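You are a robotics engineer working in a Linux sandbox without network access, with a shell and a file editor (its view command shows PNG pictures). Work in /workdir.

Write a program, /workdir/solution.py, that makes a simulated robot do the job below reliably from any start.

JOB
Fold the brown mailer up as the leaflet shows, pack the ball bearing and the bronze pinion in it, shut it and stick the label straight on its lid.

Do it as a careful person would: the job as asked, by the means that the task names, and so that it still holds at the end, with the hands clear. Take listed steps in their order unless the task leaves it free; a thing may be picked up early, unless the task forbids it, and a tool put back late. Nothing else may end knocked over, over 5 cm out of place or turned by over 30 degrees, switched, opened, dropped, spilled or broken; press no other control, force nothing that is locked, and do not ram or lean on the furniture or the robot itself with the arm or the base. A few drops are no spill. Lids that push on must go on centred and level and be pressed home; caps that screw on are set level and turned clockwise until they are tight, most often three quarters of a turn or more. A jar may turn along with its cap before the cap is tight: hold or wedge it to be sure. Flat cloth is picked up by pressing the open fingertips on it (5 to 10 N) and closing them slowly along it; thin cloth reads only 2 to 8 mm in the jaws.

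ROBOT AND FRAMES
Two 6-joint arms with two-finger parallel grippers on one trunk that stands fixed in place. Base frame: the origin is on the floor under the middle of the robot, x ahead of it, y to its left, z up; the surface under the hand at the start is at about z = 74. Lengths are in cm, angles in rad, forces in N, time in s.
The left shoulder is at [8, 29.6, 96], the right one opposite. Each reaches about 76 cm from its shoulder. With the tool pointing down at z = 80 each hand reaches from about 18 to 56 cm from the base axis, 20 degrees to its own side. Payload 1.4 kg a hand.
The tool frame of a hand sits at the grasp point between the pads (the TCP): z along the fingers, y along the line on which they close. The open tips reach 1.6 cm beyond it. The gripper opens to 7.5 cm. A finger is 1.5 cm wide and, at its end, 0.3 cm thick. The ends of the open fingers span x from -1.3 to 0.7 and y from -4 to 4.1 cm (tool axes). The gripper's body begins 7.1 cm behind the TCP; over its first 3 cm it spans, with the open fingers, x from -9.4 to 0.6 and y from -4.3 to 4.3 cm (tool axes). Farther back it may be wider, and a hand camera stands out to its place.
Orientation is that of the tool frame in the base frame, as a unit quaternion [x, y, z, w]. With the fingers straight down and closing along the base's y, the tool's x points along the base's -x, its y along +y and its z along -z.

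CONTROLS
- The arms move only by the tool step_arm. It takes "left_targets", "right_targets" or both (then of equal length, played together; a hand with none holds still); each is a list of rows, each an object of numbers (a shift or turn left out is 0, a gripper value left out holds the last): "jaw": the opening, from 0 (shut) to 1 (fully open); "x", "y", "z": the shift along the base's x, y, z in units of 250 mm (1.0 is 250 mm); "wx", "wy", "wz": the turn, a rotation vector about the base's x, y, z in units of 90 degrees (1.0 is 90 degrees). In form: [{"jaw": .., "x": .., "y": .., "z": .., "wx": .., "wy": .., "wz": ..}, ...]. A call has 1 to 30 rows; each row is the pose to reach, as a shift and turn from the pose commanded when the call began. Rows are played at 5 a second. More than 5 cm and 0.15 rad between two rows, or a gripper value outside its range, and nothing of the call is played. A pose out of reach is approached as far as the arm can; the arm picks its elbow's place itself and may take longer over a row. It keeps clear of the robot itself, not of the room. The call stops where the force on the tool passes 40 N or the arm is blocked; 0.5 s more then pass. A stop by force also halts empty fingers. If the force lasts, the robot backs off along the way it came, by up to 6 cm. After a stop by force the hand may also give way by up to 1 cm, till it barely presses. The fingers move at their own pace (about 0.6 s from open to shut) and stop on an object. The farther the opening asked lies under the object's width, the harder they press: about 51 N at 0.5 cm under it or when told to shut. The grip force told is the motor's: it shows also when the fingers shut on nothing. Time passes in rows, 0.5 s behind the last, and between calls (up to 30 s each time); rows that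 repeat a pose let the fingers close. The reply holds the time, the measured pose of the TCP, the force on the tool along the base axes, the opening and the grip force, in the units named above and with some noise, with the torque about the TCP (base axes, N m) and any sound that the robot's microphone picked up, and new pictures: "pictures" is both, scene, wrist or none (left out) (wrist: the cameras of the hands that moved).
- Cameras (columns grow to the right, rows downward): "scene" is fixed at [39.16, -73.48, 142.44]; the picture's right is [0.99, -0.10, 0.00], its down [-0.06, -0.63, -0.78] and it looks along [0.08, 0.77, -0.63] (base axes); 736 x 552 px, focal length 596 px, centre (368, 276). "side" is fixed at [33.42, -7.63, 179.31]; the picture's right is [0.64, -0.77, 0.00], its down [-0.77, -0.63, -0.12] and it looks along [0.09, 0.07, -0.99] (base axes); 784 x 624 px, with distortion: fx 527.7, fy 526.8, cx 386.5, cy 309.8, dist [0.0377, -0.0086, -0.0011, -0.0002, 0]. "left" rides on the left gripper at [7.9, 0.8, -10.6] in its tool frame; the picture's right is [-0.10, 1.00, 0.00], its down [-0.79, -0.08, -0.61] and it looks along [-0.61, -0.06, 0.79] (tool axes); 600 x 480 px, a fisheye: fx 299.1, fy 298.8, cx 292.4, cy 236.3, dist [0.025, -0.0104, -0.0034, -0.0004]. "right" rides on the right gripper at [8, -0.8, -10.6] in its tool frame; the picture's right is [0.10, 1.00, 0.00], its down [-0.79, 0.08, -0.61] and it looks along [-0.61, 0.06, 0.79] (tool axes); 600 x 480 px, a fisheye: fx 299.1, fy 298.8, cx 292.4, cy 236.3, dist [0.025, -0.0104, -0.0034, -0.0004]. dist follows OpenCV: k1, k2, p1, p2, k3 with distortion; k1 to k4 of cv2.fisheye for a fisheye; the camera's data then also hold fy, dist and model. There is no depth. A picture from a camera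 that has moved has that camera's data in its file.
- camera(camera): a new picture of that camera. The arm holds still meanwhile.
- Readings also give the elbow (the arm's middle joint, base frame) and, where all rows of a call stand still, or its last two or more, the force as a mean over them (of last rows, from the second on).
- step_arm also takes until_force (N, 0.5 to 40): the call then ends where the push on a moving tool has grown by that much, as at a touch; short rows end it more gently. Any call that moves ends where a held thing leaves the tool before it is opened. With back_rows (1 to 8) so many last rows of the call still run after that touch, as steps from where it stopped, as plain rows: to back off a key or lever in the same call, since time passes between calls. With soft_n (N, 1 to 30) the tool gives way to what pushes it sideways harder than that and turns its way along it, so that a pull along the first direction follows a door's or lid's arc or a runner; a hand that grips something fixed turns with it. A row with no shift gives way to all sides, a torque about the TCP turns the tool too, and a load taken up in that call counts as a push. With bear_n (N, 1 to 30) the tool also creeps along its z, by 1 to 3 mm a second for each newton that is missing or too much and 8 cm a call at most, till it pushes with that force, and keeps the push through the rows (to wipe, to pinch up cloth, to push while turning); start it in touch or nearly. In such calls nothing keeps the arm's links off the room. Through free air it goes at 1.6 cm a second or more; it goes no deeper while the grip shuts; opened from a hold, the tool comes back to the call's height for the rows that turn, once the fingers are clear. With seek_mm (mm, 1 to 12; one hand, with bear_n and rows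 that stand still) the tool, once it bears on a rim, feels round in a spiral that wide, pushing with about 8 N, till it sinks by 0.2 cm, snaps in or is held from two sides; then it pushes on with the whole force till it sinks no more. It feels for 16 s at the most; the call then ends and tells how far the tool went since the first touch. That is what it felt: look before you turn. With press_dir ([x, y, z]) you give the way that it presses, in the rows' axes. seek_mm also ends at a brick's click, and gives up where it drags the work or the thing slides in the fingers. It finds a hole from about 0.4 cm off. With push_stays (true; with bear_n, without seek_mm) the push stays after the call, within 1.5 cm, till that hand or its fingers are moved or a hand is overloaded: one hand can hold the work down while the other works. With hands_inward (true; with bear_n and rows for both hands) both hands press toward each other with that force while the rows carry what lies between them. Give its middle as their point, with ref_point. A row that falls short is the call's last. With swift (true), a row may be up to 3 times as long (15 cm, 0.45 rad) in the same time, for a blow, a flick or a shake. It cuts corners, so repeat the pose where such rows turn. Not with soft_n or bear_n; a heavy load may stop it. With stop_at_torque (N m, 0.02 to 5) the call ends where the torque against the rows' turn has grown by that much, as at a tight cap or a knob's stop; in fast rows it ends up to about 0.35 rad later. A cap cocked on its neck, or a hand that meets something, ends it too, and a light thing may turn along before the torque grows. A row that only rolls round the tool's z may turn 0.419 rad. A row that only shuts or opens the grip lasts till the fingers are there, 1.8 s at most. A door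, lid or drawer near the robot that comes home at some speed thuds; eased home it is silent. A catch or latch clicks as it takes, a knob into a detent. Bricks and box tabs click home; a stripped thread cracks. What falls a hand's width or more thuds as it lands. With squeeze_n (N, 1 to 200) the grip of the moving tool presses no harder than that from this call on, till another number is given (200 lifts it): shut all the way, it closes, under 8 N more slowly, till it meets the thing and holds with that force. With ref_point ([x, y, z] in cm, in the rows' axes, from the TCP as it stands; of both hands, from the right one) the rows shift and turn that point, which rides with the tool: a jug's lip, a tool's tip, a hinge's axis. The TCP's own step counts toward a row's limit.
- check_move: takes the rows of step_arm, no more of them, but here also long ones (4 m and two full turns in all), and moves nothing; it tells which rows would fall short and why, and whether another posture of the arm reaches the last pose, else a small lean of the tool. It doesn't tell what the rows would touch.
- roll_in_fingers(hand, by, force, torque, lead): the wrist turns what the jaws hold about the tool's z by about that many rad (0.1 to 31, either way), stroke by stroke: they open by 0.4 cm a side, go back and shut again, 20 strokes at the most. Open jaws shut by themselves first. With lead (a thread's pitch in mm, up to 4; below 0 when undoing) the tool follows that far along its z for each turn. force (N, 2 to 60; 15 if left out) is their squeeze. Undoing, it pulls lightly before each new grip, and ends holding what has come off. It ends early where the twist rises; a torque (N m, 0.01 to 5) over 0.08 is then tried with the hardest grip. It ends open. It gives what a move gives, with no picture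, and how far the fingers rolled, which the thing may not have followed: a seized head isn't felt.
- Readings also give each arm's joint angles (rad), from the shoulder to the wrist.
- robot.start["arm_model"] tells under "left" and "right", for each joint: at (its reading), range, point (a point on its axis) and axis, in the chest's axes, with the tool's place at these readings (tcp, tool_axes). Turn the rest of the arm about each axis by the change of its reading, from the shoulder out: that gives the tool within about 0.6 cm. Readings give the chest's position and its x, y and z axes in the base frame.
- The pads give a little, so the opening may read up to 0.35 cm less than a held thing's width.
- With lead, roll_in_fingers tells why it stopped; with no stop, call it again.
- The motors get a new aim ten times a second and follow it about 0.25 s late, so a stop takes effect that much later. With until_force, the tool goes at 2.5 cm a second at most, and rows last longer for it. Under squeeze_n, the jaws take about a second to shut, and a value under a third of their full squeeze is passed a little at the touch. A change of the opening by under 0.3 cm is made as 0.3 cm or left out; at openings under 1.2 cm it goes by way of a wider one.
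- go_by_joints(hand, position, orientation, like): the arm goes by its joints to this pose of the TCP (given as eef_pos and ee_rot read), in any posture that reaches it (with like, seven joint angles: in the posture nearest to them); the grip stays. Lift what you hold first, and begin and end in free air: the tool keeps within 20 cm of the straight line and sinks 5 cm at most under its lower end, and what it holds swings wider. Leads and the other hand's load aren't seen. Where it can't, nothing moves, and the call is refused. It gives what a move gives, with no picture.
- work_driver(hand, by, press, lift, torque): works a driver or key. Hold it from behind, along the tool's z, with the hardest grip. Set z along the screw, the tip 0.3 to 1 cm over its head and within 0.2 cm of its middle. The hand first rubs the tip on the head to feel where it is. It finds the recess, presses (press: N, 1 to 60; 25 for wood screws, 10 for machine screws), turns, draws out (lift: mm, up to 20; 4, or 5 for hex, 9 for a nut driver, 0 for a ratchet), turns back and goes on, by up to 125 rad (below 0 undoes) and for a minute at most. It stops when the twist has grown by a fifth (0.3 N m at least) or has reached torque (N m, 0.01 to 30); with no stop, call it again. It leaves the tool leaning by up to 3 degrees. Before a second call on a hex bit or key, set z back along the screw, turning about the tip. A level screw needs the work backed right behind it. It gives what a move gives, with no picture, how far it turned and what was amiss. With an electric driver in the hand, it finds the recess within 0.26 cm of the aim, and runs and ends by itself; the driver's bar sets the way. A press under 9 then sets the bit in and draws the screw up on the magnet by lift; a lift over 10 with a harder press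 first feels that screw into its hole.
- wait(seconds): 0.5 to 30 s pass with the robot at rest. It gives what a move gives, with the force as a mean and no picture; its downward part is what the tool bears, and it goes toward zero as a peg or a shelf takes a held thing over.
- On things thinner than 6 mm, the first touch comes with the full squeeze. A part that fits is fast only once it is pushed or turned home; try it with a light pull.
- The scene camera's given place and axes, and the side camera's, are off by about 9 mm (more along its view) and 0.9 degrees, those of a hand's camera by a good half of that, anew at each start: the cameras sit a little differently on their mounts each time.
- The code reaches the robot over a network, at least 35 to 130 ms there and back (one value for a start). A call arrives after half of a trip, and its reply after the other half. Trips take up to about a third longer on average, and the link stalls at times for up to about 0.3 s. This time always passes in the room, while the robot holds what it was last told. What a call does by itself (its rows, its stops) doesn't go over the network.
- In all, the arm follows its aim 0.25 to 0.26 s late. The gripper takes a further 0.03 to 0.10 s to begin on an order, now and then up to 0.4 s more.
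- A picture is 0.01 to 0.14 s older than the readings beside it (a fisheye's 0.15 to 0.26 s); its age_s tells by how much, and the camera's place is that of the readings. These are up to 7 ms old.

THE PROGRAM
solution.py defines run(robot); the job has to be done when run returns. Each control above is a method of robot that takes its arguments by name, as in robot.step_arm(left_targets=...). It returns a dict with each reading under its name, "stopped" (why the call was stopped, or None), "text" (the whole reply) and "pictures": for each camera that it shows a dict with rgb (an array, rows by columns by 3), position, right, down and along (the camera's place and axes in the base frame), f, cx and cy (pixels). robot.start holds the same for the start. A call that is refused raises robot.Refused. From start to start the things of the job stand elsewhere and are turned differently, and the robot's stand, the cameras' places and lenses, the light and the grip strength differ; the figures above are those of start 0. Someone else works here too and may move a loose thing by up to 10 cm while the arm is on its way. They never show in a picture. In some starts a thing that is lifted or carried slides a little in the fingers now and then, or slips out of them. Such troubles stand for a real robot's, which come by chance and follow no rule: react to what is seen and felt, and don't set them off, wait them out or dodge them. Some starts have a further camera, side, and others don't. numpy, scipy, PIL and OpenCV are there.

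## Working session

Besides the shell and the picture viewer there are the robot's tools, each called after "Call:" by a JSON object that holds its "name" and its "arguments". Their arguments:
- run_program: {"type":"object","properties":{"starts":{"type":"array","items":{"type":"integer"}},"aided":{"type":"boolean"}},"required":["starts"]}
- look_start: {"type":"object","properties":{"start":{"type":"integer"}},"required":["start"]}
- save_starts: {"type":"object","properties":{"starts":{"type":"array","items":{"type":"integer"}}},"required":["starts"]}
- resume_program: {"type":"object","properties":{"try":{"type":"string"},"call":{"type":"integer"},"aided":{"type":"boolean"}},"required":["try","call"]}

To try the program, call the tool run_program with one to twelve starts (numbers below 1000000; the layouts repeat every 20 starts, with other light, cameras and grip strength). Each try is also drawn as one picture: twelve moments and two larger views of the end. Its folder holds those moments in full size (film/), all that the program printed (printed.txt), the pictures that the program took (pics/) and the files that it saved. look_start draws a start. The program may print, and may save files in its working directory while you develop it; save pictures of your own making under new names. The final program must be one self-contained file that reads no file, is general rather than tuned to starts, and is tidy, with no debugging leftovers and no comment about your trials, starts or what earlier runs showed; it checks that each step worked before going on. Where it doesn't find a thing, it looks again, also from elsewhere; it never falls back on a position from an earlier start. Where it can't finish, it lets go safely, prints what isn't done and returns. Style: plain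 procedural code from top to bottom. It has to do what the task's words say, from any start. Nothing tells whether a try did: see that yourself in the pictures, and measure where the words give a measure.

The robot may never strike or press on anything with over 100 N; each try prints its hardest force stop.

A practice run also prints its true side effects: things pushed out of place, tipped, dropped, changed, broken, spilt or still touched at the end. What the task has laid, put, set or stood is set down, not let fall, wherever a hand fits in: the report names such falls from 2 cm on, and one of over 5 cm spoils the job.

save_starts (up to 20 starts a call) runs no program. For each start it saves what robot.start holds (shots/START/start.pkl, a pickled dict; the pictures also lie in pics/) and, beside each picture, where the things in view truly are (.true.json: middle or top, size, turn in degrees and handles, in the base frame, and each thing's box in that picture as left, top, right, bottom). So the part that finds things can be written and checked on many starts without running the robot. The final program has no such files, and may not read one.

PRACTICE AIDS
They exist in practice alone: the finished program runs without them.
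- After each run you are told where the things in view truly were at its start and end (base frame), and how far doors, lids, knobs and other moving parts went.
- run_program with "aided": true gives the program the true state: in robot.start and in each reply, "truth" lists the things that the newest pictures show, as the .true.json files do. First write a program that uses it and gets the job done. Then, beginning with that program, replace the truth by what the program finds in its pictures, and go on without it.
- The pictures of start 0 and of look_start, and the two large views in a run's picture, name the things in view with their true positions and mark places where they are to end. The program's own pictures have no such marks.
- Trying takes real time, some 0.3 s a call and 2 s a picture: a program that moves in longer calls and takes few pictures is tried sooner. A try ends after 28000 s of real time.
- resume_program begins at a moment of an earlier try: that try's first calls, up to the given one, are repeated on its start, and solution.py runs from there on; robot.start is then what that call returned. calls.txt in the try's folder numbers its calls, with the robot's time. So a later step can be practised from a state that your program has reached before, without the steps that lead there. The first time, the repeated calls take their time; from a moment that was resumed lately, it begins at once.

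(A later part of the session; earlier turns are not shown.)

```bash
cd /workdir/my && cat p3.py p5.py
```

```text
# ---------------------------------------------------------------- folding

PRESSER = aimed(-90, 38, -90)
FRONT_GRIP = astride(87, 38)
EAR_GRIP = aimed(0, 32)
WALL_GRIP = aimed(0, 25)
EARS = np.array([0.7, 9, 1.3])
WALL = np.array([-1, 9, 2.5])


def down(force):
    return np.array([0, 0, -force])


def both(path, **options):
    move(path(1), path(-1), **options)


def touch(k, point, R, force):
    """A hand's way gently down onto a surface, to press on it there."""
    return ([spot(k, np.add(point, (0, 0, up)), R) for up in (2.4, 0.9, 0.4, 0.2)]
            + [spot(k, point, R, force=down(share)) for share in (1, 3, force)])


def holds_card(k):
    return 0.08 < reading(k, 'width') < 0.45


def parked(k):
    side = [[1, 0, 0], [0, k, 0], [0, 0, 1]]
    return goal(k, (35, 2 + 28 * k, TABLE + 20), side @ aimed(-20, 15) @ side, 1)


def survey():
    """Finds the blank and looks at it from the arms' working postures, to calibrate on it."""
    postures = [
        ((-2, 8, 16), aimed(-20, 20)), ((0, 9, 5), WALL_GRIP), ((2.5, 9, 6), aimed(0, 50)),
        ((6, 8, 13), aimed(-10, 65)), ((8, 8, 13), aimed(-50, 60)), ((4, 8, 12), aimed(-90, 58)),
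        ((-2, 14, 11), rx(-45) @ WALL_GRIP), ((0, 2, 8), aimed(-40, 25)), ((2, 8, 6), aimed(-40, 50, -45)),
        ((1.3, 1.5, 6), PRESSER), ((20, 7, 10), aimed(-76, 54, -75)), ((2, 2, 14), aimed(-118, 32, -78)),
        ((0, 9, 6), aimed(-75, 20, -75)), ((-2, 8, 14), aimed(-30, 20)), ((-6, 4, 7), FRONT_GRIP),
        ((-10, 4.5, 7), astride(60)), ((-3, 3, 9), astride(42, 35)), ((4, 3, 16), astride(108, 58)),
        ((6, 0, 19), astride(90, 38)), ((13, 0, 13), astride(12, 36)), ((0, 2, 10), astride(28)),
        ((6, 10, 12), rz(-50) @ astride(28)), ((6, 10, 12), rz(-50) @ astride(50)), ((-2, 8, 16), aimed(-20, 20))]
    names = [name for name in ('scene', 'side') if name in STATE['robot'].start['pictures']]
    STATE.update(box=WORKPLACE, cameras={}, folds={})
    both(parked)
    box = search([look(name) for name in names], WORKPLACE, {}, [(2.5, 8, 10, 8), (.8, 3, 3, 3), (.3, 2, 1, 2)])
    views = []
    for k in HAND:
        for point, R in postures:
            move(spot(k, point, R, 1), hold=1)
            views.append(look(k))
        move(parked(k))
    require(calibrate(views, [look(name) for name in names], box), 'the flat mailer is not to be made out')
    STATE['edge'] = table_edge(views)


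def drag_to_edge():
    """Slides the blank under two fingertips till its front wall overhangs the table's edge."""
    target, R, press = np.array([STATE['edge'] + 9.3, 4, 0]), aimed(-75, 20, -75), 9
    for _ in range(4):
        both(lambda k: spot(k, (0, 9, 5), R))
        locate()
        if np.all(np.abs(STATE['box'] - target) < [0.5, 1, 2.5]):
            return
        both(lambda k: [spot(k, (0, 9, 5), R)] + touch(k, (0, 9, 0), R, press), hold=1)
        starts = {k: spot(k, (0, 9, 0), R) for k in HAND}
        STATE['box'] = target

        def slide(k):
            end = spot(k, (0, 9, 0), R)
            way = end['tip'] - starts[k]['tip']
            force = 0.55 * press * way / np.linalg.norm(way) + down(press)
            return [goal(k, point['tip'], point['R'], force=force) for point in (starts[k], end)]

        both(slide, step=0.6, hold=1)
        both(lambda k: spot(k, (0, 9, 0), R))
    raise RuntimeError('the blank does not slide to the edge')


def let_up(u, v, height, R=PRESSER):
    return [spot(-1, (u, v, 0.3), R), spot(-1, (u, v, height), R)]


def under_front(u, z=-1.5):
    return spot(1, (u, 4.5, z), astride(60), 1, -1)


def get_under_front(u):
    """The right hand holds the blank down at u, and a left finger goes under its overhanging edge."""
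    move(under_front(-12.6, 8), [spot(-1, (u, 1.5, z), PRESSER) for z in (9, 2.5)])
    move(touch(-1, (u, 1.5, 0.1), PRESSER, 26))
    move([under_front(-12.6), under_front(-11.2)])


def crease_back():
    """Lifts the blank by its front edge against the held back wall, so that the lid stays off the table."""
    def lift(angle, effort=1):
        c, s = cs(angle)
        force = effort * np.interp(angle, [0, 8], [1.5, 2]) * np.array([s, 0, c]) + 1.3 * np.array([c, 0, -s])
        return spot(1, (5.9 - 17.7 * c, 4.5, 17.7 * s) + 2 * astride(60)[:, 2], astride(60), 1, -1, force)

    drag_to_edge()
    get_under_front(9.5)
    move([lift(angle) for angle in range(0, 56, 5)], hold=1)
    move([lift(angle, 0.3) for angle in range(50, -1, -5)] + [under_front(-11.4)], hold=1)
    move([under_front(-13), under_front(-13, 8)], let_up(9.5, 1.5, 9))
    confirm({'back': 15})


def fold_front():
    """Folds the front wall over flat, from where it springs back to upright."""
    def sweep(angle, effort=1):
        c, s = cs(angle)
        R = astride(np.interp(angle, [60, 120], [60, 80]), np.interp(angle, [20, 55], [0, 28]))
        push = np.interp(angle, [0, 10, 60, 120], [3, 5, 5.5, 4.5]) * np.array([s, 0, c])
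        inward = np.interp(angle, [0, 40, 90, 130, 180], [2, 0, 0, 2, 0]) * np.array([c, 0, -s])
        point = ((-5.9 - 6.1 * c, 4.5, 6.1 * s) + astride(60)[:, 2] * (1.8 - angle / 120) if angle < 60 else
                 (-5.9 - 4.8 * c - 0.3 * s, 4.5, 4.8 * s + 0.15 - 0.3 * c))
        return spot(1, point, R, 1, -1, effort * (push + inward))

    get_under_front(1.3)
    move([sweep(angle) for angle in range(0, 181, 5)])
    move(sweep(180, 3.5), hold=3)
    move([sweep(angle, 0) for angle in range(170, 69, -10)] + [spot(1, (-9, 4.5, 9), astride(85, 25))])
    move(spot(1, (-5, 12, 14), astride(80, 25)), let_up(1.3, 1.5, 10))
    STATE['folds'].update({'left front ear': -38, 'right front ear': -38})
    confirm({'front': 87})


def fold_back():
    """Raises the back wall by the lid and overbends it, while the right hand holds its side flap."""
    def sweep(angle, effort=1, radius=None, slide=0, offset=0):
        c, s = cs(angle)
        normal, outward = np.array([-s, 0, c]), np.array([c, 0, s])
        R = aimed(*blend(angle, [13, 45, 75, 100, 112, 148, 160],
                         [(-66, 56, -75), (-76, 54, -75), (-88, 44, -72), (-105, 34, -72), (-118, 32, -78),
                          (-125, 22, -80), (-120, 15, -80)]))
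        r, v, depth, gap = ((radius, np.interp(radius, [5, 15], [-2, 2]), 0, 0.4) if radius else
                            blend(angle, [75, 95, 120], [(19.3, 7.7, 2.2, .8), (18.5, 5, 0, .5), (15, 2, 0, .4)]))
        force = (normal - slide * outward) * effort * np.interp(angle, [10, 30, 130, 160], [10, 22, 28, 45]) / r
        return spot(1, (5.9, v, 0.15) + r * outward + depth * R[:, 2] - gap * normal + offset, R, force=force)

    holder = aimed(-25, 25, -25)
    move([spot(1, (-2, 14, 14), aimed(-40, 30, 20)), sweep(13, 0, offset=(0, 4, 5))],
         spot(-1, (1, 19, 9), holder))
    move(sweep(13, 0, offset=(0, 4, -1.4)), touch(-1, (1, 19, 0.1), holder, 25))
    move(sweep(13, 0, offset=(0, 0, -1.4)), step=0.8)
    move([sweep(angle) for angle in range(15, 121, 5)])
    move([sweep(122, 1, radius, 0.6) for radius in np.arange(14.5, 4.4, -1)], hold=1)
    move([sweep(angle, 1, 4.5) for angle in range(125, 163, 3)])
    move(sweep(164, 2.5, 4.5), hold=2)
    move([sweep(angle, 0.3, 4.5) for angle in range(155, 119, -5)]
         + [sweep(angle, 0, radius) for angle, radius in ((115, 8), (110, 12), (100, 16), (90, 18))]
         + [sweep(80, 0), sweep(75, 0), spot(1, (11, 12, 20), aimed(-80, 35, -70))])
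    move(let_up(1, 19, 8, holder))
    STATE['folds'].update({'left back ear': -17, 'right back ear': -17})
    confirm({'back': 85})


def on_front(k, z=3, jaw=0, force=0):
    return spot(k, (-6.1, 4, z), FRONT_GRIP, jaw, force=down(force))


def hold_front(k):
    move([spot(k, (-4, 14, 13), aimed(-10, 20, 50), 0.6), on_front(k, 9, 0.6), on_front(k, 3, 0.6)])
    move(on_front(k), hold=4)
    move(on_front(k, force=12))
    require(holds_card(k), 'the front wall is not in the jaws')


def release_front(k):
    move(on_front(k))
    move(on_front(k, 3, 0.5), hold=3)
    move([spot(k, (-6.1, 7.5, 8.5), FRONT_GRIP, 0.5), spot(k, (-4, 16, 14), FRONT_GRIP, 0.5)])


def fold_back_ear(k):
    def sweep(angle, effort=1):
        c, s = cs(angle)
        R = aimed(*blend(angle, [-30, 0, 30, 55, 80, 105, 135, 163],
                         [(-110, 35, -85), (-88, 42, -70), (-70, 50, -60), (-55, 50, -55), (-40, 50, -45),
                          (-25, 50, -30), (-25, 50, -30), (-12, 48, -25)]))
        force = np.array([-c, -s, 0]) * effort * np.interp(angle, [-30, 30, 160], [0, 1.2, 2])
        return spot(k, (6.05 - 4.4 * s + 0.5 * c, 9 + 4.4 * c + 0.5 * s, 1.6), R, force=force)

    move([spot(k, point, aimed(-105, 30, -85)) for point in ((11, 16, 12), (11.5, 13, 1.6))])
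    move([sweep(angle) for angle in range(-30, 61, 10)])
    move([sweep(angle) for angle in (*range(70, 161, 10), 164)], hold=1)
    move([sweep(angle, 0) for angle in range(150, 59, -15)] + [spot(k, (1, 14, 9), aimed(-40, 35, -20))])


def fold_front_ear(k):
    """One finger sweeps the ear round, and then the jaws squeeze it flat on the front wall."""
    R = astride(88, 35)

    def sweep(u, v, force=(0, 0, 0)):
        return spot(k, (u, v, 3.2), R, max(0, u + 7) / 7.5, 1, force)

    move([spot(k, (-10.5, 10, 9), R), sweep(-10.5, 10)])
    move([sweep(-9, 11, (1, 1, 0)), sweep(-7, 12, (1.5, 0, 0)), sweep(-5, 12, (1.5, 0, 0)),
          sweep(-3.3, 11.3, (1, -1, 0)), sweep(-2.7, 9.5, (0, -1.5, 0)), sweep(-2.7, 6, (-0.5, -1.5, 0))],
         step=0.7, hold=1)
    move([sweep(-4.5, 6), spot(k, (-5.55, 6, 3.2), R, 0.19)], step=0.5, hold=3)
    move([sweep(-4.5, 6), sweep(-2.7, 6), sweep(-2.7, 9), sweep(-2.7, 11)], step=1, hold=1)
    move([spot(k, (-2.7, 11, 9), R, 0.55, 1), spot(k, (-4, 16, 14), FRONT_GRIP, 0.6)])


def fold_ears(k):
    """Folds in both ears of one side while the other hand holds the front wall."""
    hold_front(-k)
    fold_back_ear(k)
    fold_front_ear(k)
    release_front(-k)
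    STATE['folds']['back'] = 71
    confirm({f'{HAND[k]} back ear': 87, f'{HAND[k]} front ear': 87})


def hold_ears():
    """The right hand turns the back wall upright by its ear and then grips both ears together."""
    def on_ear(angle, jaw=0, effort=0, above=0):
        point = ry(90 - angle) @ [-3, 0, 3.3 + above] + [5.9, 9.1, 0.15]
        return spot(-1, point, aimed(0, angle - 42), jaw, 0, down(2 * effort), (0, -28 * effort, 0))

    angle = min(STATE['angles']['back'], 86)
    hold_front(1)
    move([spot(-1, (-1, 11, 11), aimed(0, 30), 0.5), on_ear(angle, 0.5, above=4), on_ear(angle, 0.5)])
    move(on_ear(angle), hold=4, squeeze_n=200)
    move([on_ear(angle + 2, 0, 1), on_ear(94, 0, 1)], step=0.3, hold=2)
    move(on_ear(87))
    move(on_ear(87, 0.3), hold=2)
    move(spot(-1, EARS, EAR_GRIP, 0.3))
    move(spot(-1, EARS, EAR_GRIP), hold=5)
    release_front(1)
    require(0.08 < reading(-1, 'width') < 0.8, 'the ears are not in the jaws')
    locate({'back': 83})
    require(STATE['angles']['back'] > 81, 'the back wall does not stand upright')


def leaning(lean):
    return rx(-lean) @ WALL_GRIP


def wall_place(k):
    return np.array([STATE['edge'] + 10.2, 7 - 3.5 * k, 0])


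def raise_wall(k, held, grip):
    """The far hand holds the box and tips it, and a fingertip goes under a side wall and raises it."""
    def rise(angle):
        c, s = cs(angle)
        r, depth, gap = blend(angle, [45, 75], [(12.7, 2, 0.9), (11, 0, 0.45)])
        normal = np.array([0, -s, c])
        point = -1.5, 9.33 + r * c, 0.4 + r * s
        return spot(k, point + depth * leaning(45)[:, 2] - gap * normal, leaning(45),
                    force=normal * np.interp(angle, [0, 90], [8, 19]) / r)

    move(spot(-k, held + [0, 0, 1], grip))
    STATE['box'] = wall_place(k)
    move([spot(k, (-1.5, 24, 12), leaning(30)), spot(k, (-1.5, 25, 1.2), leaning(45))],
         spot(-k, held + [0, 0, 1.3], rx(-6) @ grip))
    move(spot(k, (-1.5, 20.3, 1), leaning(45)))
    move([rise(angle) for angle in (12, 15, 20)], spot(-k, held + [0, 0, 0.9], grip))
    move([rise(angle) for angle in range(25, 91, 5)], hold=1)
    move(spot(-k, held + [0, 0, 0.2], grip), hold=1)
    confirm({f'{HAND[k]} outer wall': 88})


def roll_wall(k):
    """One finger rolls the raised wall over the ears, and the jaws squeeze it."""
    def roll(angle):
        (c, s), (half_c, half_s) = cs(angle), cs(angle / 2)
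        point = np.array([-1.5, 9.33 - 0.67 * half_s - 4.5 * s + 0.25 * c, 6.25 + 0.67 * half_c + 4.5 * c + 0.25 * s])
        lean = np.interp(angle, [0, 60, 110, 155], [45, 30, 22, 7])
        width = (np.interp(angle, [70, 100], [10.6, 9.5]) - point[1]) / cs(lean)[0]
        force = blend(angle, range(0, 181, 30), [(0, -3, 0), (0, -3, -1.7), (0, -2.2, -3.2), (0, -1.5, -4),
                                                 (0, -2, -3.3), (0, -3, -2), (0, -3, 0)])
        return spot(k, point, leaning(lean), max(0, width) / 7.5, -1, force)

    STATE['box'] = wall_place(k)
    move([roll(angle) for angle in range(0, 91, 6)], hold=1)
    move([roll(angle) for angle in range(95, 156, 5)], hold=1)
    STATE['sounds'] = ''
    move(spot(k, (-1.5, 7.9, 0.5), leaning(4), 0.42, force=down(5)), step=0.5, hold=2)
    move(spot(k, (-1.5, 8.6, 0.5), WALL_GRIP, force=down(1)), hold=4, squeeze_n=200)
    locate({f'{HAND[k]} {name}': angle for name, angle in (('outer wall', 90), ('wall top', 75), ('inner wall', 105))})


def latch_wall(k):
    """Presses the rolled wall down with the palm while the jaws hold it lightly, till its tabs click."""
    R = aimed(0, 50)

    def palm(z, jaw, force):
        return spot(k, (4, 8.9, z), R, jaw, 0, down(force), np.cross(R @ [0.5, 0, -8.3], down(force)))

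    move(spot(k, (-1.5, 8.9, 0.8), WALL_GRIP, 0.19), hold=2)
    move([spot(k, (0.5, 8.9, 2), aimed(0, 35), 0.19), palm(2.6, 0.19, 0), palm(2.1, 0.19, 1)], hold=1)
    for width in (0.9, 0.84, 0.96, 0.87):
        move(palm(2.1, width / 7.5, 1), hold=3)
        for force in (6, 11, 16, 21):
            move(palm(1.7, width / 7.5, force), hold=1)
        move(palm(1.7, 0.19, force), hold=3)
        move(palm(2.1, 0.19, 1))
        if STATE['sounds'].count('click') >= 2:
            break
    move(palm(2.6, 0.25, 0))
    require('click' in STATE['sounds'], 'the tabs do not click')
    folds = {'wall top': 90, 'inner wall': 89, 'front ear': 90, 'back ear': 90}
    locate({'back': 88, 'front': 88, **{f'{HAND[k]} {name}': angle for name, angle in folds.items()}})


def above_wall(k):
    return [spot(k, (-1, 9, 9), WALL_GRIP, 0.3), spot(k, (-3, 16, 13), WALL_GRIP, 0.3)]


def grip_wall(k):
    move(spot(k, WALL, WALL_GRIP, 0.3))
    move(spot(k, WALL, WALL_GRIP), hold=4, squeeze_n=200)
    require(0.6 < reading(k, 'width') < 1.1, 'the side wall is not in the jaws')


def raise_left_wall():
    hold_ears()
    raise_wall(1, EARS, EAR_GRIP)


def fold_left_wall():
    roll_wall(1)
    latch_wall(1)
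    move(spot(1, WALL, WALL_GRIP, 0.3), spot(-1, EARS, EAR_GRIP, 0.3), hold=3)
    both(above_wall)
    locate()


def raise_right_wall():
    move(above_wall(1)[::-1])
    grip_wall(1)
    locate()
    raise_wall(-1, WALL, WALL_GRIP)


def fold_right_wall():
    """Rolls and latches the wall, then carries the box from the table's edge to where it is packed."""
    roll_wall(-1)
    latch_wall(-1)
    grip_wall(-1)
    lifted = WALL + [0, 0, 0.7]
    both(lambda k: spot(k, lifted, WALL_GRIP))
    STATE['box'] = PACKING_PLACE
    both(lambda k: [spot(k, lifted, WALL_GRIP), spot(k, WALL, WALL_GRIP, force=down(1))], step=1.5, hold=1)
    both(lambda k: spot(k, WALL, WALL_GRIP, 0.3), hold=2)
    both(lambda k: above_wall(k)[:1] + [spot(k, (-6, 20, 15), WALL_GRIP, 1)])
    locate()
# ---------------------------------------------------------------- the job

WORKPLACE = np.array([40, 2, 0.0])
PACKING_PLACE = np.array([41, 3.5, 0.0])
# What each step does, how often it is tried, and its function with its arguments.
STEPS = [
    ('find the mailer', 3, survey),
    ('crease the back wall', 3, crease_back),
    ('fold the front wall', 3, fold_front),
    ('fold the back wall', 3, fold_back),
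    ('fold the left ears', 3, fold_ears, 1),
    ('fold the right ears', 3, fold_ears, -1),
    ('raise the left wall', 4, raise_left_wall),
    ('fold the left wall', 1, fold_left_wall),
    ('raise the right wall', 3, raise_right_wall),
    ('fold the right wall', 1, fold_right_wall),
    ('pack the ball bearing', 2, pack, 'ball bearing', 1.9, 2.3, 42),
    ('pack the bronze pinion', 2, pack, 'bronze pinion', -1.6, -2.3, 23),
    ('crease the wings', 3, crease_wings),
    ('fold the wings', 3, fold_wings),
    ('fold the tuck flap', 3, fold_tuck),
    ('shut the lid', 3, close_lid),
    ('peel the label', 3, peel_label),
    ('stick the label on', 1, stick_label)]


def let_go():
    """Each hand sets down what it carries, opens a little, draws back along its fingers and parks."""
    for k in HAND:
        tip, R = tip_now(k)
        if reading(k, 'width') > 3 and reading(k, 'grip_force') > 10:
            move(goal(k, [*tip[:2], TABLE + 0.4], R), step=1, until_force=10)
            tip, R = tip_now(k)
        jaw = min(1, reading(k, 'width') / 7.5 + 0.15)
        move(goal(k, tip, R, jaw), hold=3, squeeze_n=200)
        clear = tip - 5 * R[:, 2] + [0, 0, 2]
        move([goal(k, point, R, jaw) for point in (clear, [*clear[:2], max(clear[2], TABLE + 13)])] + [parked(k)])


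def attempt(step, *arguments):
    """Runs a step; returns what went wrong, or None."""
    try:
        step(*arguments)
    except (RuntimeError, STATE['robot'].Refused) as trouble:
        return str(trouble)
    return None


def prepare(robot):
    STATE.update(robot=robot, reply=robot.start, sounds='')
    for k in HAND:
        load_arm(robot.start, k)


def run(robot):
    prepare(robot)
    for index, (name, tries, *step) in enumerate(STEPS):
        for _ in range(tries):
            trouble = attempt(*step)
            if not trouble:
                break
            print(f'Could not {name}: {trouble}.')
            attempt(let_go)
            if index:
                attempt(locate)
        else:
            print('Not done:', ', '.join(left[0] for left in STEPS[index:]))
            return
```

```bash
cd /workdir/my && cat p2b.py p2d.py p4.py p4b.py
```

```text
# ---------------------------------------------------------------- calibration and tracking

def wrist_camera(view, model, errors):
    """Where a hand's camera truly was, given the arm's corrected model and its errors."""
    tcp, R = forward(ARM[view['k']]['nominal'], view['q'])[:2]
    real_tcp, real_R = forward(model, view['q'] - view['way'] * PLAY)[:2]
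    return (real_tcp + real_R @ (R.T @ (view['told'][0] - tcp) + errors[12:15]),
            real_R @ matrix(np.radians(errors[15:])) @ R.T @ view['told'][1])


def put_camera(view):
    if 'k' in view:
        view['p'], view['R'] = wrist_camera(view, ARM[view['k']]['real'], ARM[view['k']]['errors'])
    elif view['name'] in STATE['cameras']:
        view['p'], view['R'] = STATE['cameras'][view['name']]


def look(camera):
    """A new view from a fixed camera, given by its name, or from a hand's, given by its side."""
    name = HAND.get(camera, camera)
    view = dict(make_view(STATE['robot'].camera(camera=name)['pictures'][name]), name=name)
    if camera in HAND:
        view.update(k=camera, q=joints(camera), way=ARM[camera]['way'], told=(view['p'], view['R']))
    put_camera(view)
    return view


def box_motion(box, other):
    """The turn and shift that carry things from one box pose to another."""
    R = rz(other[2] - box[2])
    return R, np.r_[other[:2], 0] - R @ np.r_[box[:2], 0]


def fit_arms(views, box):
    """Finds the arms' errors, and the blank's pose, that explain where the views were taken."""
    def residuals(x):
        errors = {1: x[3:21], -1: x[21:]}
        models = {k: corrected(ARM[k]['nominal'], errors[k]) for k in HAND}
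        R, t = box_motion(box, x[:3])
        parts = [(errors[k] - ERROR_MEAN) / ERROR_SPREAD for k in HAND]
        for view in views:
            p, axes = wrist_camera(view, models[view['k']], errors[view['k']])
            parts.append(view['trust'] @ np.r_[R @ view['p'] + t - p, rotvec(R @ view['R'] @ axes.T)])
        return np.concatenate(parts)

    fit = least_squares(residuals, np.r_[box, ARM[1]['errors'], ARM[-1]['errors']], loss='soft_l1', f_scale=2,
                        max_nfev=15, ftol=1e-4)
    for k, errors in ((1, fit.x[3:21]), (-1, fit.x[21:])):
        ARM[k].update(errors=errors, real=corrected(ARM[k]['nominal'], errors))
    return fit.x[:3], np.median(np.abs(fit.fun))


def align_afresh(view, box, reaches):
    R, t = box_motion(search([view], box, {}, [(1.5, 4, 4, 3), (.5, 2, 1.5, 2)]), box)
    view['p'], view['R'] = R @ view['p'] + t, R @ view['R']
    return align(view, frames(box, {}), reaches)


def calibrate(wrist_views, fixed_views, box):
    """Uses the flat blank as a target for the arms and all cameras; returns whether it all agrees."""
    for attempt in range(3):
        for view in wrist_views:
            put_camera(view)
            information, view['matches'] = (align(view, frames(box, {}), (12, 8, 5, 3, 2, 2)) if attempt else
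                                            align_afresh(view, box, (30, 24, 18, 12, 8, 5, 3)))
            scatter = np.linalg.inv(information + 1e-3 * np.eye(6)) + np.diag([1e-3] * 3 + [1e-6] * 3)
            view['trust'] = np.linalg.cholesky(np.linalg.inv(scatter)).T
        box, misfit = fit_arms([view for view in wrist_views if view['matches'] > 30], box)
    STATE['box'] = box
    for view in fixed_views:
        if align_afresh(view, box, (12, 8, 5, 3, 2, 2))[1] > 60:
            STATE['cameras'][view['name']] = view['p'], view['R']
    return misfit < 2 and 'scene' in STATE['cameras']


# ---------------------------------------------------------------- finding the parts and the label

BOARD = TABLE + 1.2
FEEDER = TABLE + 7.5
PARTS = {'ball bearing': dict(diameter=5.2, height=1.6, weight=1.3, rings=(1.4, 1.9, 2.4), red=(0.08, 0.36)),
         'bronze pinion': dict(diameter=5.5, height=1.7, weight=2.7, rings=(1.0, 0.55, 2.0), red=(0.52, 1.5))}
CIRCLE = np.array([(*cs(angle), 0) for angle in range(0, 360, 30)])


def see_part(name, view, near, reach):
    """A part's centre, known by its colour and by a dark ring between two light ones; or None."""
    part, light, red = PARTS[name], np.log(view['rgb'].mean(2) + 6), tints(view['rgb'])[0]
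    tint = (red > part['red'][0]) & (red < part['red'][1])

    def score(points):
        pixels = project(view, points).reshape(len(points), 3, -1, 2)
        first, dark, second = np.moveaxis(sample(light, pixels), 1, 0)
        return np.tanh((np.minimum(first, second) - dark) / 0.6).mean(1) * sample(tint, pixels).mean((1, 2))

    for floor in (BOARD, TABLE):
        cloud = np.concatenate([CIRCLE * radius for radius in part['rings']]) + [0, 0, floor + part['height']]
        pose, best = scan(score, cloud, (*near[:2], 0), [(0.25, reach * 4, 0, 0), (0.05, 5, 0, 0)])
        if sample(view['table'], project(view, 3.6 * CIRCLE + [*pose[:2], floor])).mean() < 0.6:
            break
    STATE['score'] = best
    return np.array([*pose[:2], floor + part['height'] / 2]) if best > 0.25 else None


def label_rim(margin):
    """Points along the label's edges, so far outside them."""
    ends = [(side * (3.8 + margin), v, 0) for side in (1, -1) for v in np.linspace(-2.3, 2.3, 6)]
    return np.array(ends + [(u, side * (2.85 + margin), 0) for side in (1, -1) for u in np.linspace(-3.2, 3.2, 8)])


def fit_label(views, plane, pose, reach, turns):
    """The white label's pose near the given one within a plane (its axes and origin), and how well it fits."""
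    blues = [np.log(np.float32(view['rgb'][..., 2]) + 6) for view in views]

    def score(points):
        rims = [np.split(sample(blue, project(view, points @ plane[0].T + plane[1])), 2, 1)
                for view, blue in zip(views, blues)]
        return sum(np.tanh((inside - outside) / 0.4).mean(1) for inside, outside in rims)

    for margin, rounds in ((0.35, [(0.4, int(reach / 0.4), 6, turns)]), (0.12, [(.12, 4, 1.5, 4), (.04, 3, .4, 4)])):
        pose, best = scan(score, np.r_[label_rim(-margin), label_rim(margin)], pose, rounds)
    STATE['score'] = best
    return pose, best


def see_label(view, near, z, reach):
    """The centre and the heading of the label that lies level at this height; or None."""
    pose, best = fit_label([view], (np.eye(3), (0, 0, z)), near, reach, 9)
    return (np.array([*pose[:2], z]), pose[2]) if best > 0.4 else None


def label_in_hand(azimuth, pitch):
    """The label's pose in the right jaws, from the fingertips: ahead, to the left and turned; or None."""
    views, tip = [STATE['views'][0], STATE['views'][-2]], tip_now(-1)[0]
    pose, best = max((fit_label(views, (rz(azimuth) @ ry(pitch + droop), tip), (2.6, 0, 0), 2, 6)
                      for droop in range(-4, 17, 2)), key=lambda fit: fit[1])
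    STATE['score'] = best
    return pose if best > 0.45 else None
# ---------------------------------------------------------------- packing and shutting

def slide_box(target):
    """Slides the box to a new pose, clamped between the two hands."""
    R = aimed(-40, 35, -40)

    def clamp(k, v, z=2.5, force=0):
        return spot(k, (0, v, z), R, force=(0, -force, 0))

    both(lambda k: [clamp(k, 15, 12), clamp(k, 11.5), clamp(k, 9.6), clamp(k, 9.6, force=4)], step=2, hold=1)
    start, paths = STATE['box'], {1: [], -1: []}
    for part in np.linspace(0.1, 1, 10):
        STATE['box'] = start + (target - start) * part
        for k in HAND:
            paths[k].append(clamp(k, 9.6, force=4))
    both(paths.get, hold=1)
    both(lambda k: [clamp(k, 9.6), clamp(k, 11.5), clamp(k, 15, 12)], step=2)
    locate()


def centre_box():
    if np.any(np.abs(STATE['box'] - PACKING_PLACE) > [2, 3, 10]):
        slide_box(PACKING_PLACE)


def find_part(name):
    """Looks for a part in the box, on its board, and then round about."""
    over_box = in_box((-5, 0, 13))
    for point in (over_box, (44, 34, 89), (40, 24, 89), (48, 38, 89), (36, 38, 89), (48, 26, 89)):
        move([spot(1, (-5, 19, 13), aimed(0, 5), 1)] * bool((point[1] > 20) != (tip_now(1)[0][1] > 20))
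             + [goal(1, point, aimed(0, 5), 1)], hold=1)
        centre = see_part(name, look(1), np.add(point, (4, 0, 0)), 14)
        if centre is not None:
            return centre
    raise RuntimeError(f'the {name} is not to be seen')


def holds(name):
    return abs(reading(1, 'width') - PARTS[name]['diameter']) < 0.6


def take_part(name, centre, tilt):
    """Looks at a part once more from close by and, if it still lies there, grips and lifts it."""
    R = aimed(np.degrees(np.arctan2(centre[1] - 29.6, centre[0] - 8)), tilt)
    move([goal(1, centre + [0, 0, 9], R, 1), goal(1, centre + [0, 0, 4], R, 1)], hold=1)
    seen = see_part(name, look(1), centre, 2)
    if seen is not None:
        grasp = seen - [0, 0, 0.4]
        move([goal(1, grasp + [0, 0, 3], R, 1), goal(1, grasp, R, 1)], step=1, hold=1)
        move(goal(1, grasp, R), hold=3, squeeze_n=200)
        move(goal(1, grasp + [0, 0, 2.5], R, 1 - holds(name), -down(PARTS[name]['weight'])))
    return holds(name)


def put_part(name, u, v, tilt):
    """Carries a part low over the table, lifts it over the wall and sets it on the box's floor."""
    R, force, jaw = aimed(0, tilt), -down(PARTS[name]['weight']), (PARTS[name]['diameter'] + 0.6) / 7.5
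    for point in ((u - 1.5, 19, 4.5), (u - 1.5, 17, 8.5), (u - 1, v, 8.5)):
        move(spot(1, point, R, force=force))
        if not holds(name):
            return
    move([spot(1, (u, v, 1.5), R, force=force), spot(1, (u, v, 0.7), R, force=down(2))], step=1, hold=1)
    move(spot(1, (u, v, 0.7), R, jaw), hold=3)
    move([spot(1, (u - 0.3, 0.8 * v, 4), R, jaw), spot(1, (u - 1.5, 0.8 * v, 9), R, jaw)], step=2)


def pack(name, u, v, tilt):
    for _ in range(6):
        centre = find_part(name)
        locate()
        if np.all(np.abs(rz(-STATE['box'][2]) @ (centre - in_box((0, 0, 0)))) < [5, 8, 3]):
            return
        if take_part(name, centre, tilt):
            put_part(name, u, v, tilt)
        move(goal(1, [*tip_now(1)[0][:2], TABLE + 11], tip_now(1)[1], 1))
    raise RuntimeError(f'the {name} does not get into the box')


def by_wing(k, v, ahead, angle, **more):
    """A way point half way up the open lid, so far ahead of it, with the jaws set for a wing at this angle."""
    return spot(k, (6.11 - ahead, v, 12.4), aimed(angle - 90, 58 + angle / 11), **more)


def crease_wings():
    """Both hands pinch the lid's wings and turn them forward."""
    def pinch(k, angle, radius, jaw=0, twist=0):
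        c, s = cs(angle)
        return by_wing(k, 8.23 + radius * c, radius * s, angle, jaw=jaw, torque=(0, 0, twist))

    centre_box()
    both(lambda k: [spot(k, (0, 20, 17), aimed(-45, 40), 0.5), pinch(k, 0, 8, 0.5), pinch(k, 0, 2, 0.5)])
    both(lambda k: pinch(k, 0, 2), hold=4, squeeze_n=200)
    require(all(holds_card(k) for k in HAND), 'a wing is not in the jaws')
    both(lambda k: [pinch(k, angle, 2, 0, min(angle, 15)) for angle in range(10, 91, 10)], hold=2)
    both(lambda k: [pinch(k, angle, 2) for angle in range(80, 39, -10)] + [pinch(k, 40, 2, 0.3)], hold=2)
    both(lambda k: [pinch(k, 40, 7, 0.3), pinch(k, 0, 7)])
    STATE['folds']['lid'] = 0
    confirm({'left wing': 42, 'right wing': 42})


def fold_wings():
    """A finger of each hand sweeps a wing round, and then the jaws squeeze it flat on the lid."""
    def sweep(k, angle, effort=1):
        c, s = cs(angle)
        r, behind = blend(angle, [95, 150], [(3.4, 1.2), (2.6, 0.6)])
        ahead = r * s - 0.3 * c
        force = np.array([-max(c, 0), -s, 0]) * effort * np.interp(angle, [45, 95], [0, 11]) / r
        return by_wing(k, 8.23 + r * c + 0.3 * s, ahead, 0, jaw=max(0, ahead + behind) / 7.5, finger=-1, force=force)

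    centre_box()
    both(lambda k: [by_wing(k, 15.2, 0, 0)] + [sweep(k, angle) for angle in range(0, 91, 10)], hold=1)
    both(lambda k: [sweep(k, angle) for angle in range(100, 141, 10)], hold=1)
    both(lambda k: [sweep(k, 155, 0.5), by_wing(k, 5.63, 0.3, 0)], hold=4)
    flat = all(0.38 < reading(k, 'width') < 0.9 for k in HAND)
    both(lambda k: [sweep(k, angle, 0) for angle in range(150, 69, -20)], hold=1)
    both(lambda k: [by_wing(k, 15, 3, 0, jaw=0.55, finger=-1), spot(k, (2, 20, 18), aimed(-45, 40))])
    require(flat, 'the jaws did not get both wings flat on the lid')
    locate({'left wing': 95, 'right wing': 95})


def on_tuck(opening, bend, radius, v, outside):
    """A point by the tuck flap, with the lid open and the flap bent by these angles."""
    (lid_c, lid_s), (c, s) = cs(opening), cs(opening - bend)
    return np.array([5.9 - 11.44 * lid_c - radius * c + outside * s, v, 6.2 + 11.44 * lid_s + radius * s + outside * c])


def fold_tuck():
    """The right hand bends the tuck flap while it leans the lid back; the left holds the box down."""
    def pinch(opening, bend, jaw=0, effort=0, radius=2):
        c, s = cs(opening)
        return spot(-1, on_tuck(opening, bend, radius, 0, 0), astride(opening - bend, 36), jaw, 0,
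                    3.2 * effort * np.array([s, 0, c]), (0, -20 * effort, 0))

    def holder(point, force=0):
        return spot(1, point, astride(65, 52), force=down(force))

    centre_box()
    move([spot(-1, (2, 16, 24), astride(80, 45), 0.5), spot(-1, on_tuck(91, 0, 4, 11, 0), astride(91, 50), 0.5),
          spot(-1, on_tuck(91, 0, 2.5, 4, 0), astride(91, 45), 0.5), pinch(91, 0, 0.5)],
         [holder((-3, 14, 12)), holder((-2.5, 7.3, 8)), holder((-2.5, 7.3, 5.9))])
    move(pinch(91, 0), holder((-2.5, 7.3, 5.9), 15), hold=5)
    require(holds_card(-1), 'the tuck flap is not in the jaws')
    move([pinch(91 + 59 * part, 142 * part, 0, min(1, 8 * part)) for part in np.linspace(0.05, 1, 20)], hold=2)
    move([pinch(150 - 65 * part, 142 - 67 * part, 0, 1 - 1.3 * part) for part in np.linspace(0.1, 1, 10)], hold=1)
    move(pinch(88, 74, 0.35), hold=2)
    move([pinch(88, 74, 0.35, 0, 7), spot(-1, (-4, 16, 20), astride(50, 45))],
         [holder((-2.5, 7.3, 5.9)), holder((-3, 12, 10))])
    STATE['folds']['lid'] = -8
    confirm({'tuck': 73})


def close_lid():
    """The left jaws straddle the lid's corner, keep the flap bent, guide it in and press the lid home."""
    def straddle(opening, bend, gap=0, force=(0, 0, 0)):
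        pitch = min(opening, 88) + 22
        across, normal = (np.array([s, 0, c]) for c, s in (cs(pitch), cs(opening)))
        point = on_tuck(opening, bend, 3.7, 3, 0.14)
        width = (0.14 + gap - (point - on_tuck(opening, 0, 0, 3, 0)) @ normal) / (across @ normal)
        return spot(1, point + across * width / 2, astride(pitch, np.interp(pitch, [60, 110], [35, 58])),
                    min(1, width / 7.5), 0, force)

    def bending(bend):
        opening = np.interp(bend, [85, 124], [rest, 88])
        c, s = cs(opening - bend)
        force = np.interp(bend, [72, 142], [0, 19]) * np.interp(bend, [100, 124], [1, 0.3]) / 3.7
        return straddle(opening, bend, np.interp(bend, [80, 124], [2, 0]), -force * np.array([s, 0, c]))

    def lowering(opening):
        c, s = cs(opening)
        return straddle(opening, 124, 0, np.interp(opening, [40, 80], [0.5, 2]) * np.array([c, 0, -s])
                        - np.interp(opening, [70, 88], [1.75, 0]) * np.array([s, 0, c]))

    def pressing(opening, force, width=6.5, pitch=88):
        return spot(1, on_tuck(opening, 0, -3.4, 3, 0.14), astride(pitch, 35), width / 7.5, 1, down(force))

    centre_box()
    rest = np.clip(180 - STATE['angles']['back'] - STATE['angles']['lid'], 85, 105)
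    move([spot(1, (-2, 16, 21), astride(90, 55), 0.7), straddle(rest, 45, 2.5), straddle(rest, 60, 2.2)])
    move([bending(bend) for bend in range(70, 125, 6)], hold=2)
    move([lowering(opening) for opening in range(84, 17, -4)], hold=1)
    move([pressing(19, 3, 3.6, 55), pressing(17, 3, 4, 65), pressing(15, 3, 4.8, 75), pressing(13, 3, 6.5, 86)], hold=1)
    move([pressing(opening, 4) for opening in (10, 7, 4, 0)], hold=1)
    move(pressing(0, 10), hold=2)
    move([pressing(5, 0), pressing(20, 0)])
    move([spot(1, point, astride(85, 35), 0.9) for point in ((-4, 8, 16), (-4, 16, 18))])
    confirm({'lid': 91})
    STATE['folds']['tuck'] = 88


# ---------------------------------------------------------------- labelling

LID = 6.2
LABEL_PLACE = np.array([-0.3, -2.1, LID])


def over_feeder():
    """Looks for the label from above its feeder, and then from round about."""
    for point in ((45, -30, 92), (44, -24, 93), (42, -37, 93), (38, -30, 95)):
        move(goal(-1, point, aimed(0, 5), 1), hold=1)
        found = see_label(look(-1), (point[0] + 2, point[1], 0), FEEDER, 12)
        if found:
            return found
    raise RuntimeError('the label is not to be seen')


def peel_label():
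    """Pinches the label's free end between level jaws and draws it up off the feeder."""
    move(spot(-1, (-3, 22, 17), WALL_GRIP, 1))
    centre, heading = over_feeder()
    STATE['roll'] = 90 if heading > 3 else -90
    if STATE['roll'] > 0:
        move(spot(-1, (-3, 22, 17), WALL_GRIP))
        slide_box(np.array([43.5, 1, 22]))
        move(spot(-1, (-3, 22, 17), WALL_GRIP, 1))
        centre, heading = over_feeder()

    def at(ahead, up, jaw=0):
        return goal(-1, centre + rz(heading) @ [ahead, 0, up], aimed(heading, 47, STATE['roll']), jaw)

    move([at(-4, 9, 0.3), at(-5, 3, 0.3)], hold=1)
    centre, heading = see_label(look(-1), (*centre[:2], heading), FEEDER, 2)
    move([at(-4.8, 0, 0.3), at(-2.6, 0, 0.3)], step=1, hold=1)
    move(at(-2.6, 0), hold=4)
    move([at(-2.4, 1.5), at(-1.8, 3)], step=0.5, hold=1)
    move([at(-0.5, 5), at(0, 9)], step=0.7, hold=1)


def stick_label():
    """Lays the label's far end on the lid, holds it with the left fingertips, lets go and presses it on."""
    def at(ahead, up, jaw=0, pitch=28):
        azimuth = STATE['box'][2] - held[2]
        tip = in_box(LABEL_PLACE + [ahead, 0, up]) - rz(azimuth) @ [*held[:2], 0]
        return goal(-1, tip, aimed(azimuth, 90 - pitch, STATE['roll']), jaw)

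    def dab(ahead, left=0, up=0.2, force=0):
        return spot(1, LABEL_PLACE + [ahead, left, up], astride(95, 55), force=down(force))

    lookout, held = spot(1, (4, 3, 16), aimed(-75, 15), 1), np.array([2.6, 0, 0])
    move([at(0.6, 10), at(0.4, 5.5)], lookout, hold=1)
    azimuth = STATE['box'][2]
    locate()
    held = label_in_hand(azimuth, 28)
    require(held is not None, 'the label is not in the jaws')
    move([at(0.8, 4.5), at(0.8, 3.2), at(0.3, 2), at(0, 0.7)], step=0.6, hold=1)
    move([spot(1, point, astride(95, 55)) for point in ((5, 8, 15), (4, 4, 10))] + [dab(2.8, 0, 1.4), dab(2.8, force=6)],
         hold=2)
    move(at(0, 0.7, 0.15), hold=3)
    move([at(-1.4, 0.8, 0.15), at(-3.9, 1, 0.15), at(-4.4, 4, 0.15, 32)], step=0.6)
    move(dab(2.8, 0, 1.4), goal(-1, in_box((-6, -20, 17)), aimed(STATE['box'][2], 40, STATE['roll']), 0.3))
    for left in (0, 1.9, -1.9):
        for ahead in (2.9, 1, -1, -2.9):
            move([dab(ahead, left, 1.4), dab(ahead, left, force=6), dab(ahead, left, force=6), dab(ahead, left, 1.4)])
    move([spot(1, (0, 6, 13), astride(95, 55)), lookout], hold=1)
    locate()
    found = see_label(STATE['views'][-2], (*in_box(LABEL_PLACE)[:2], STATE['box'][2]), TABLE + LID, 3)
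    move(parked(1))
    require(found and abs(found[1] - STATE['box'][2]) < 6, 'the label does not lie straight on the lid')
```

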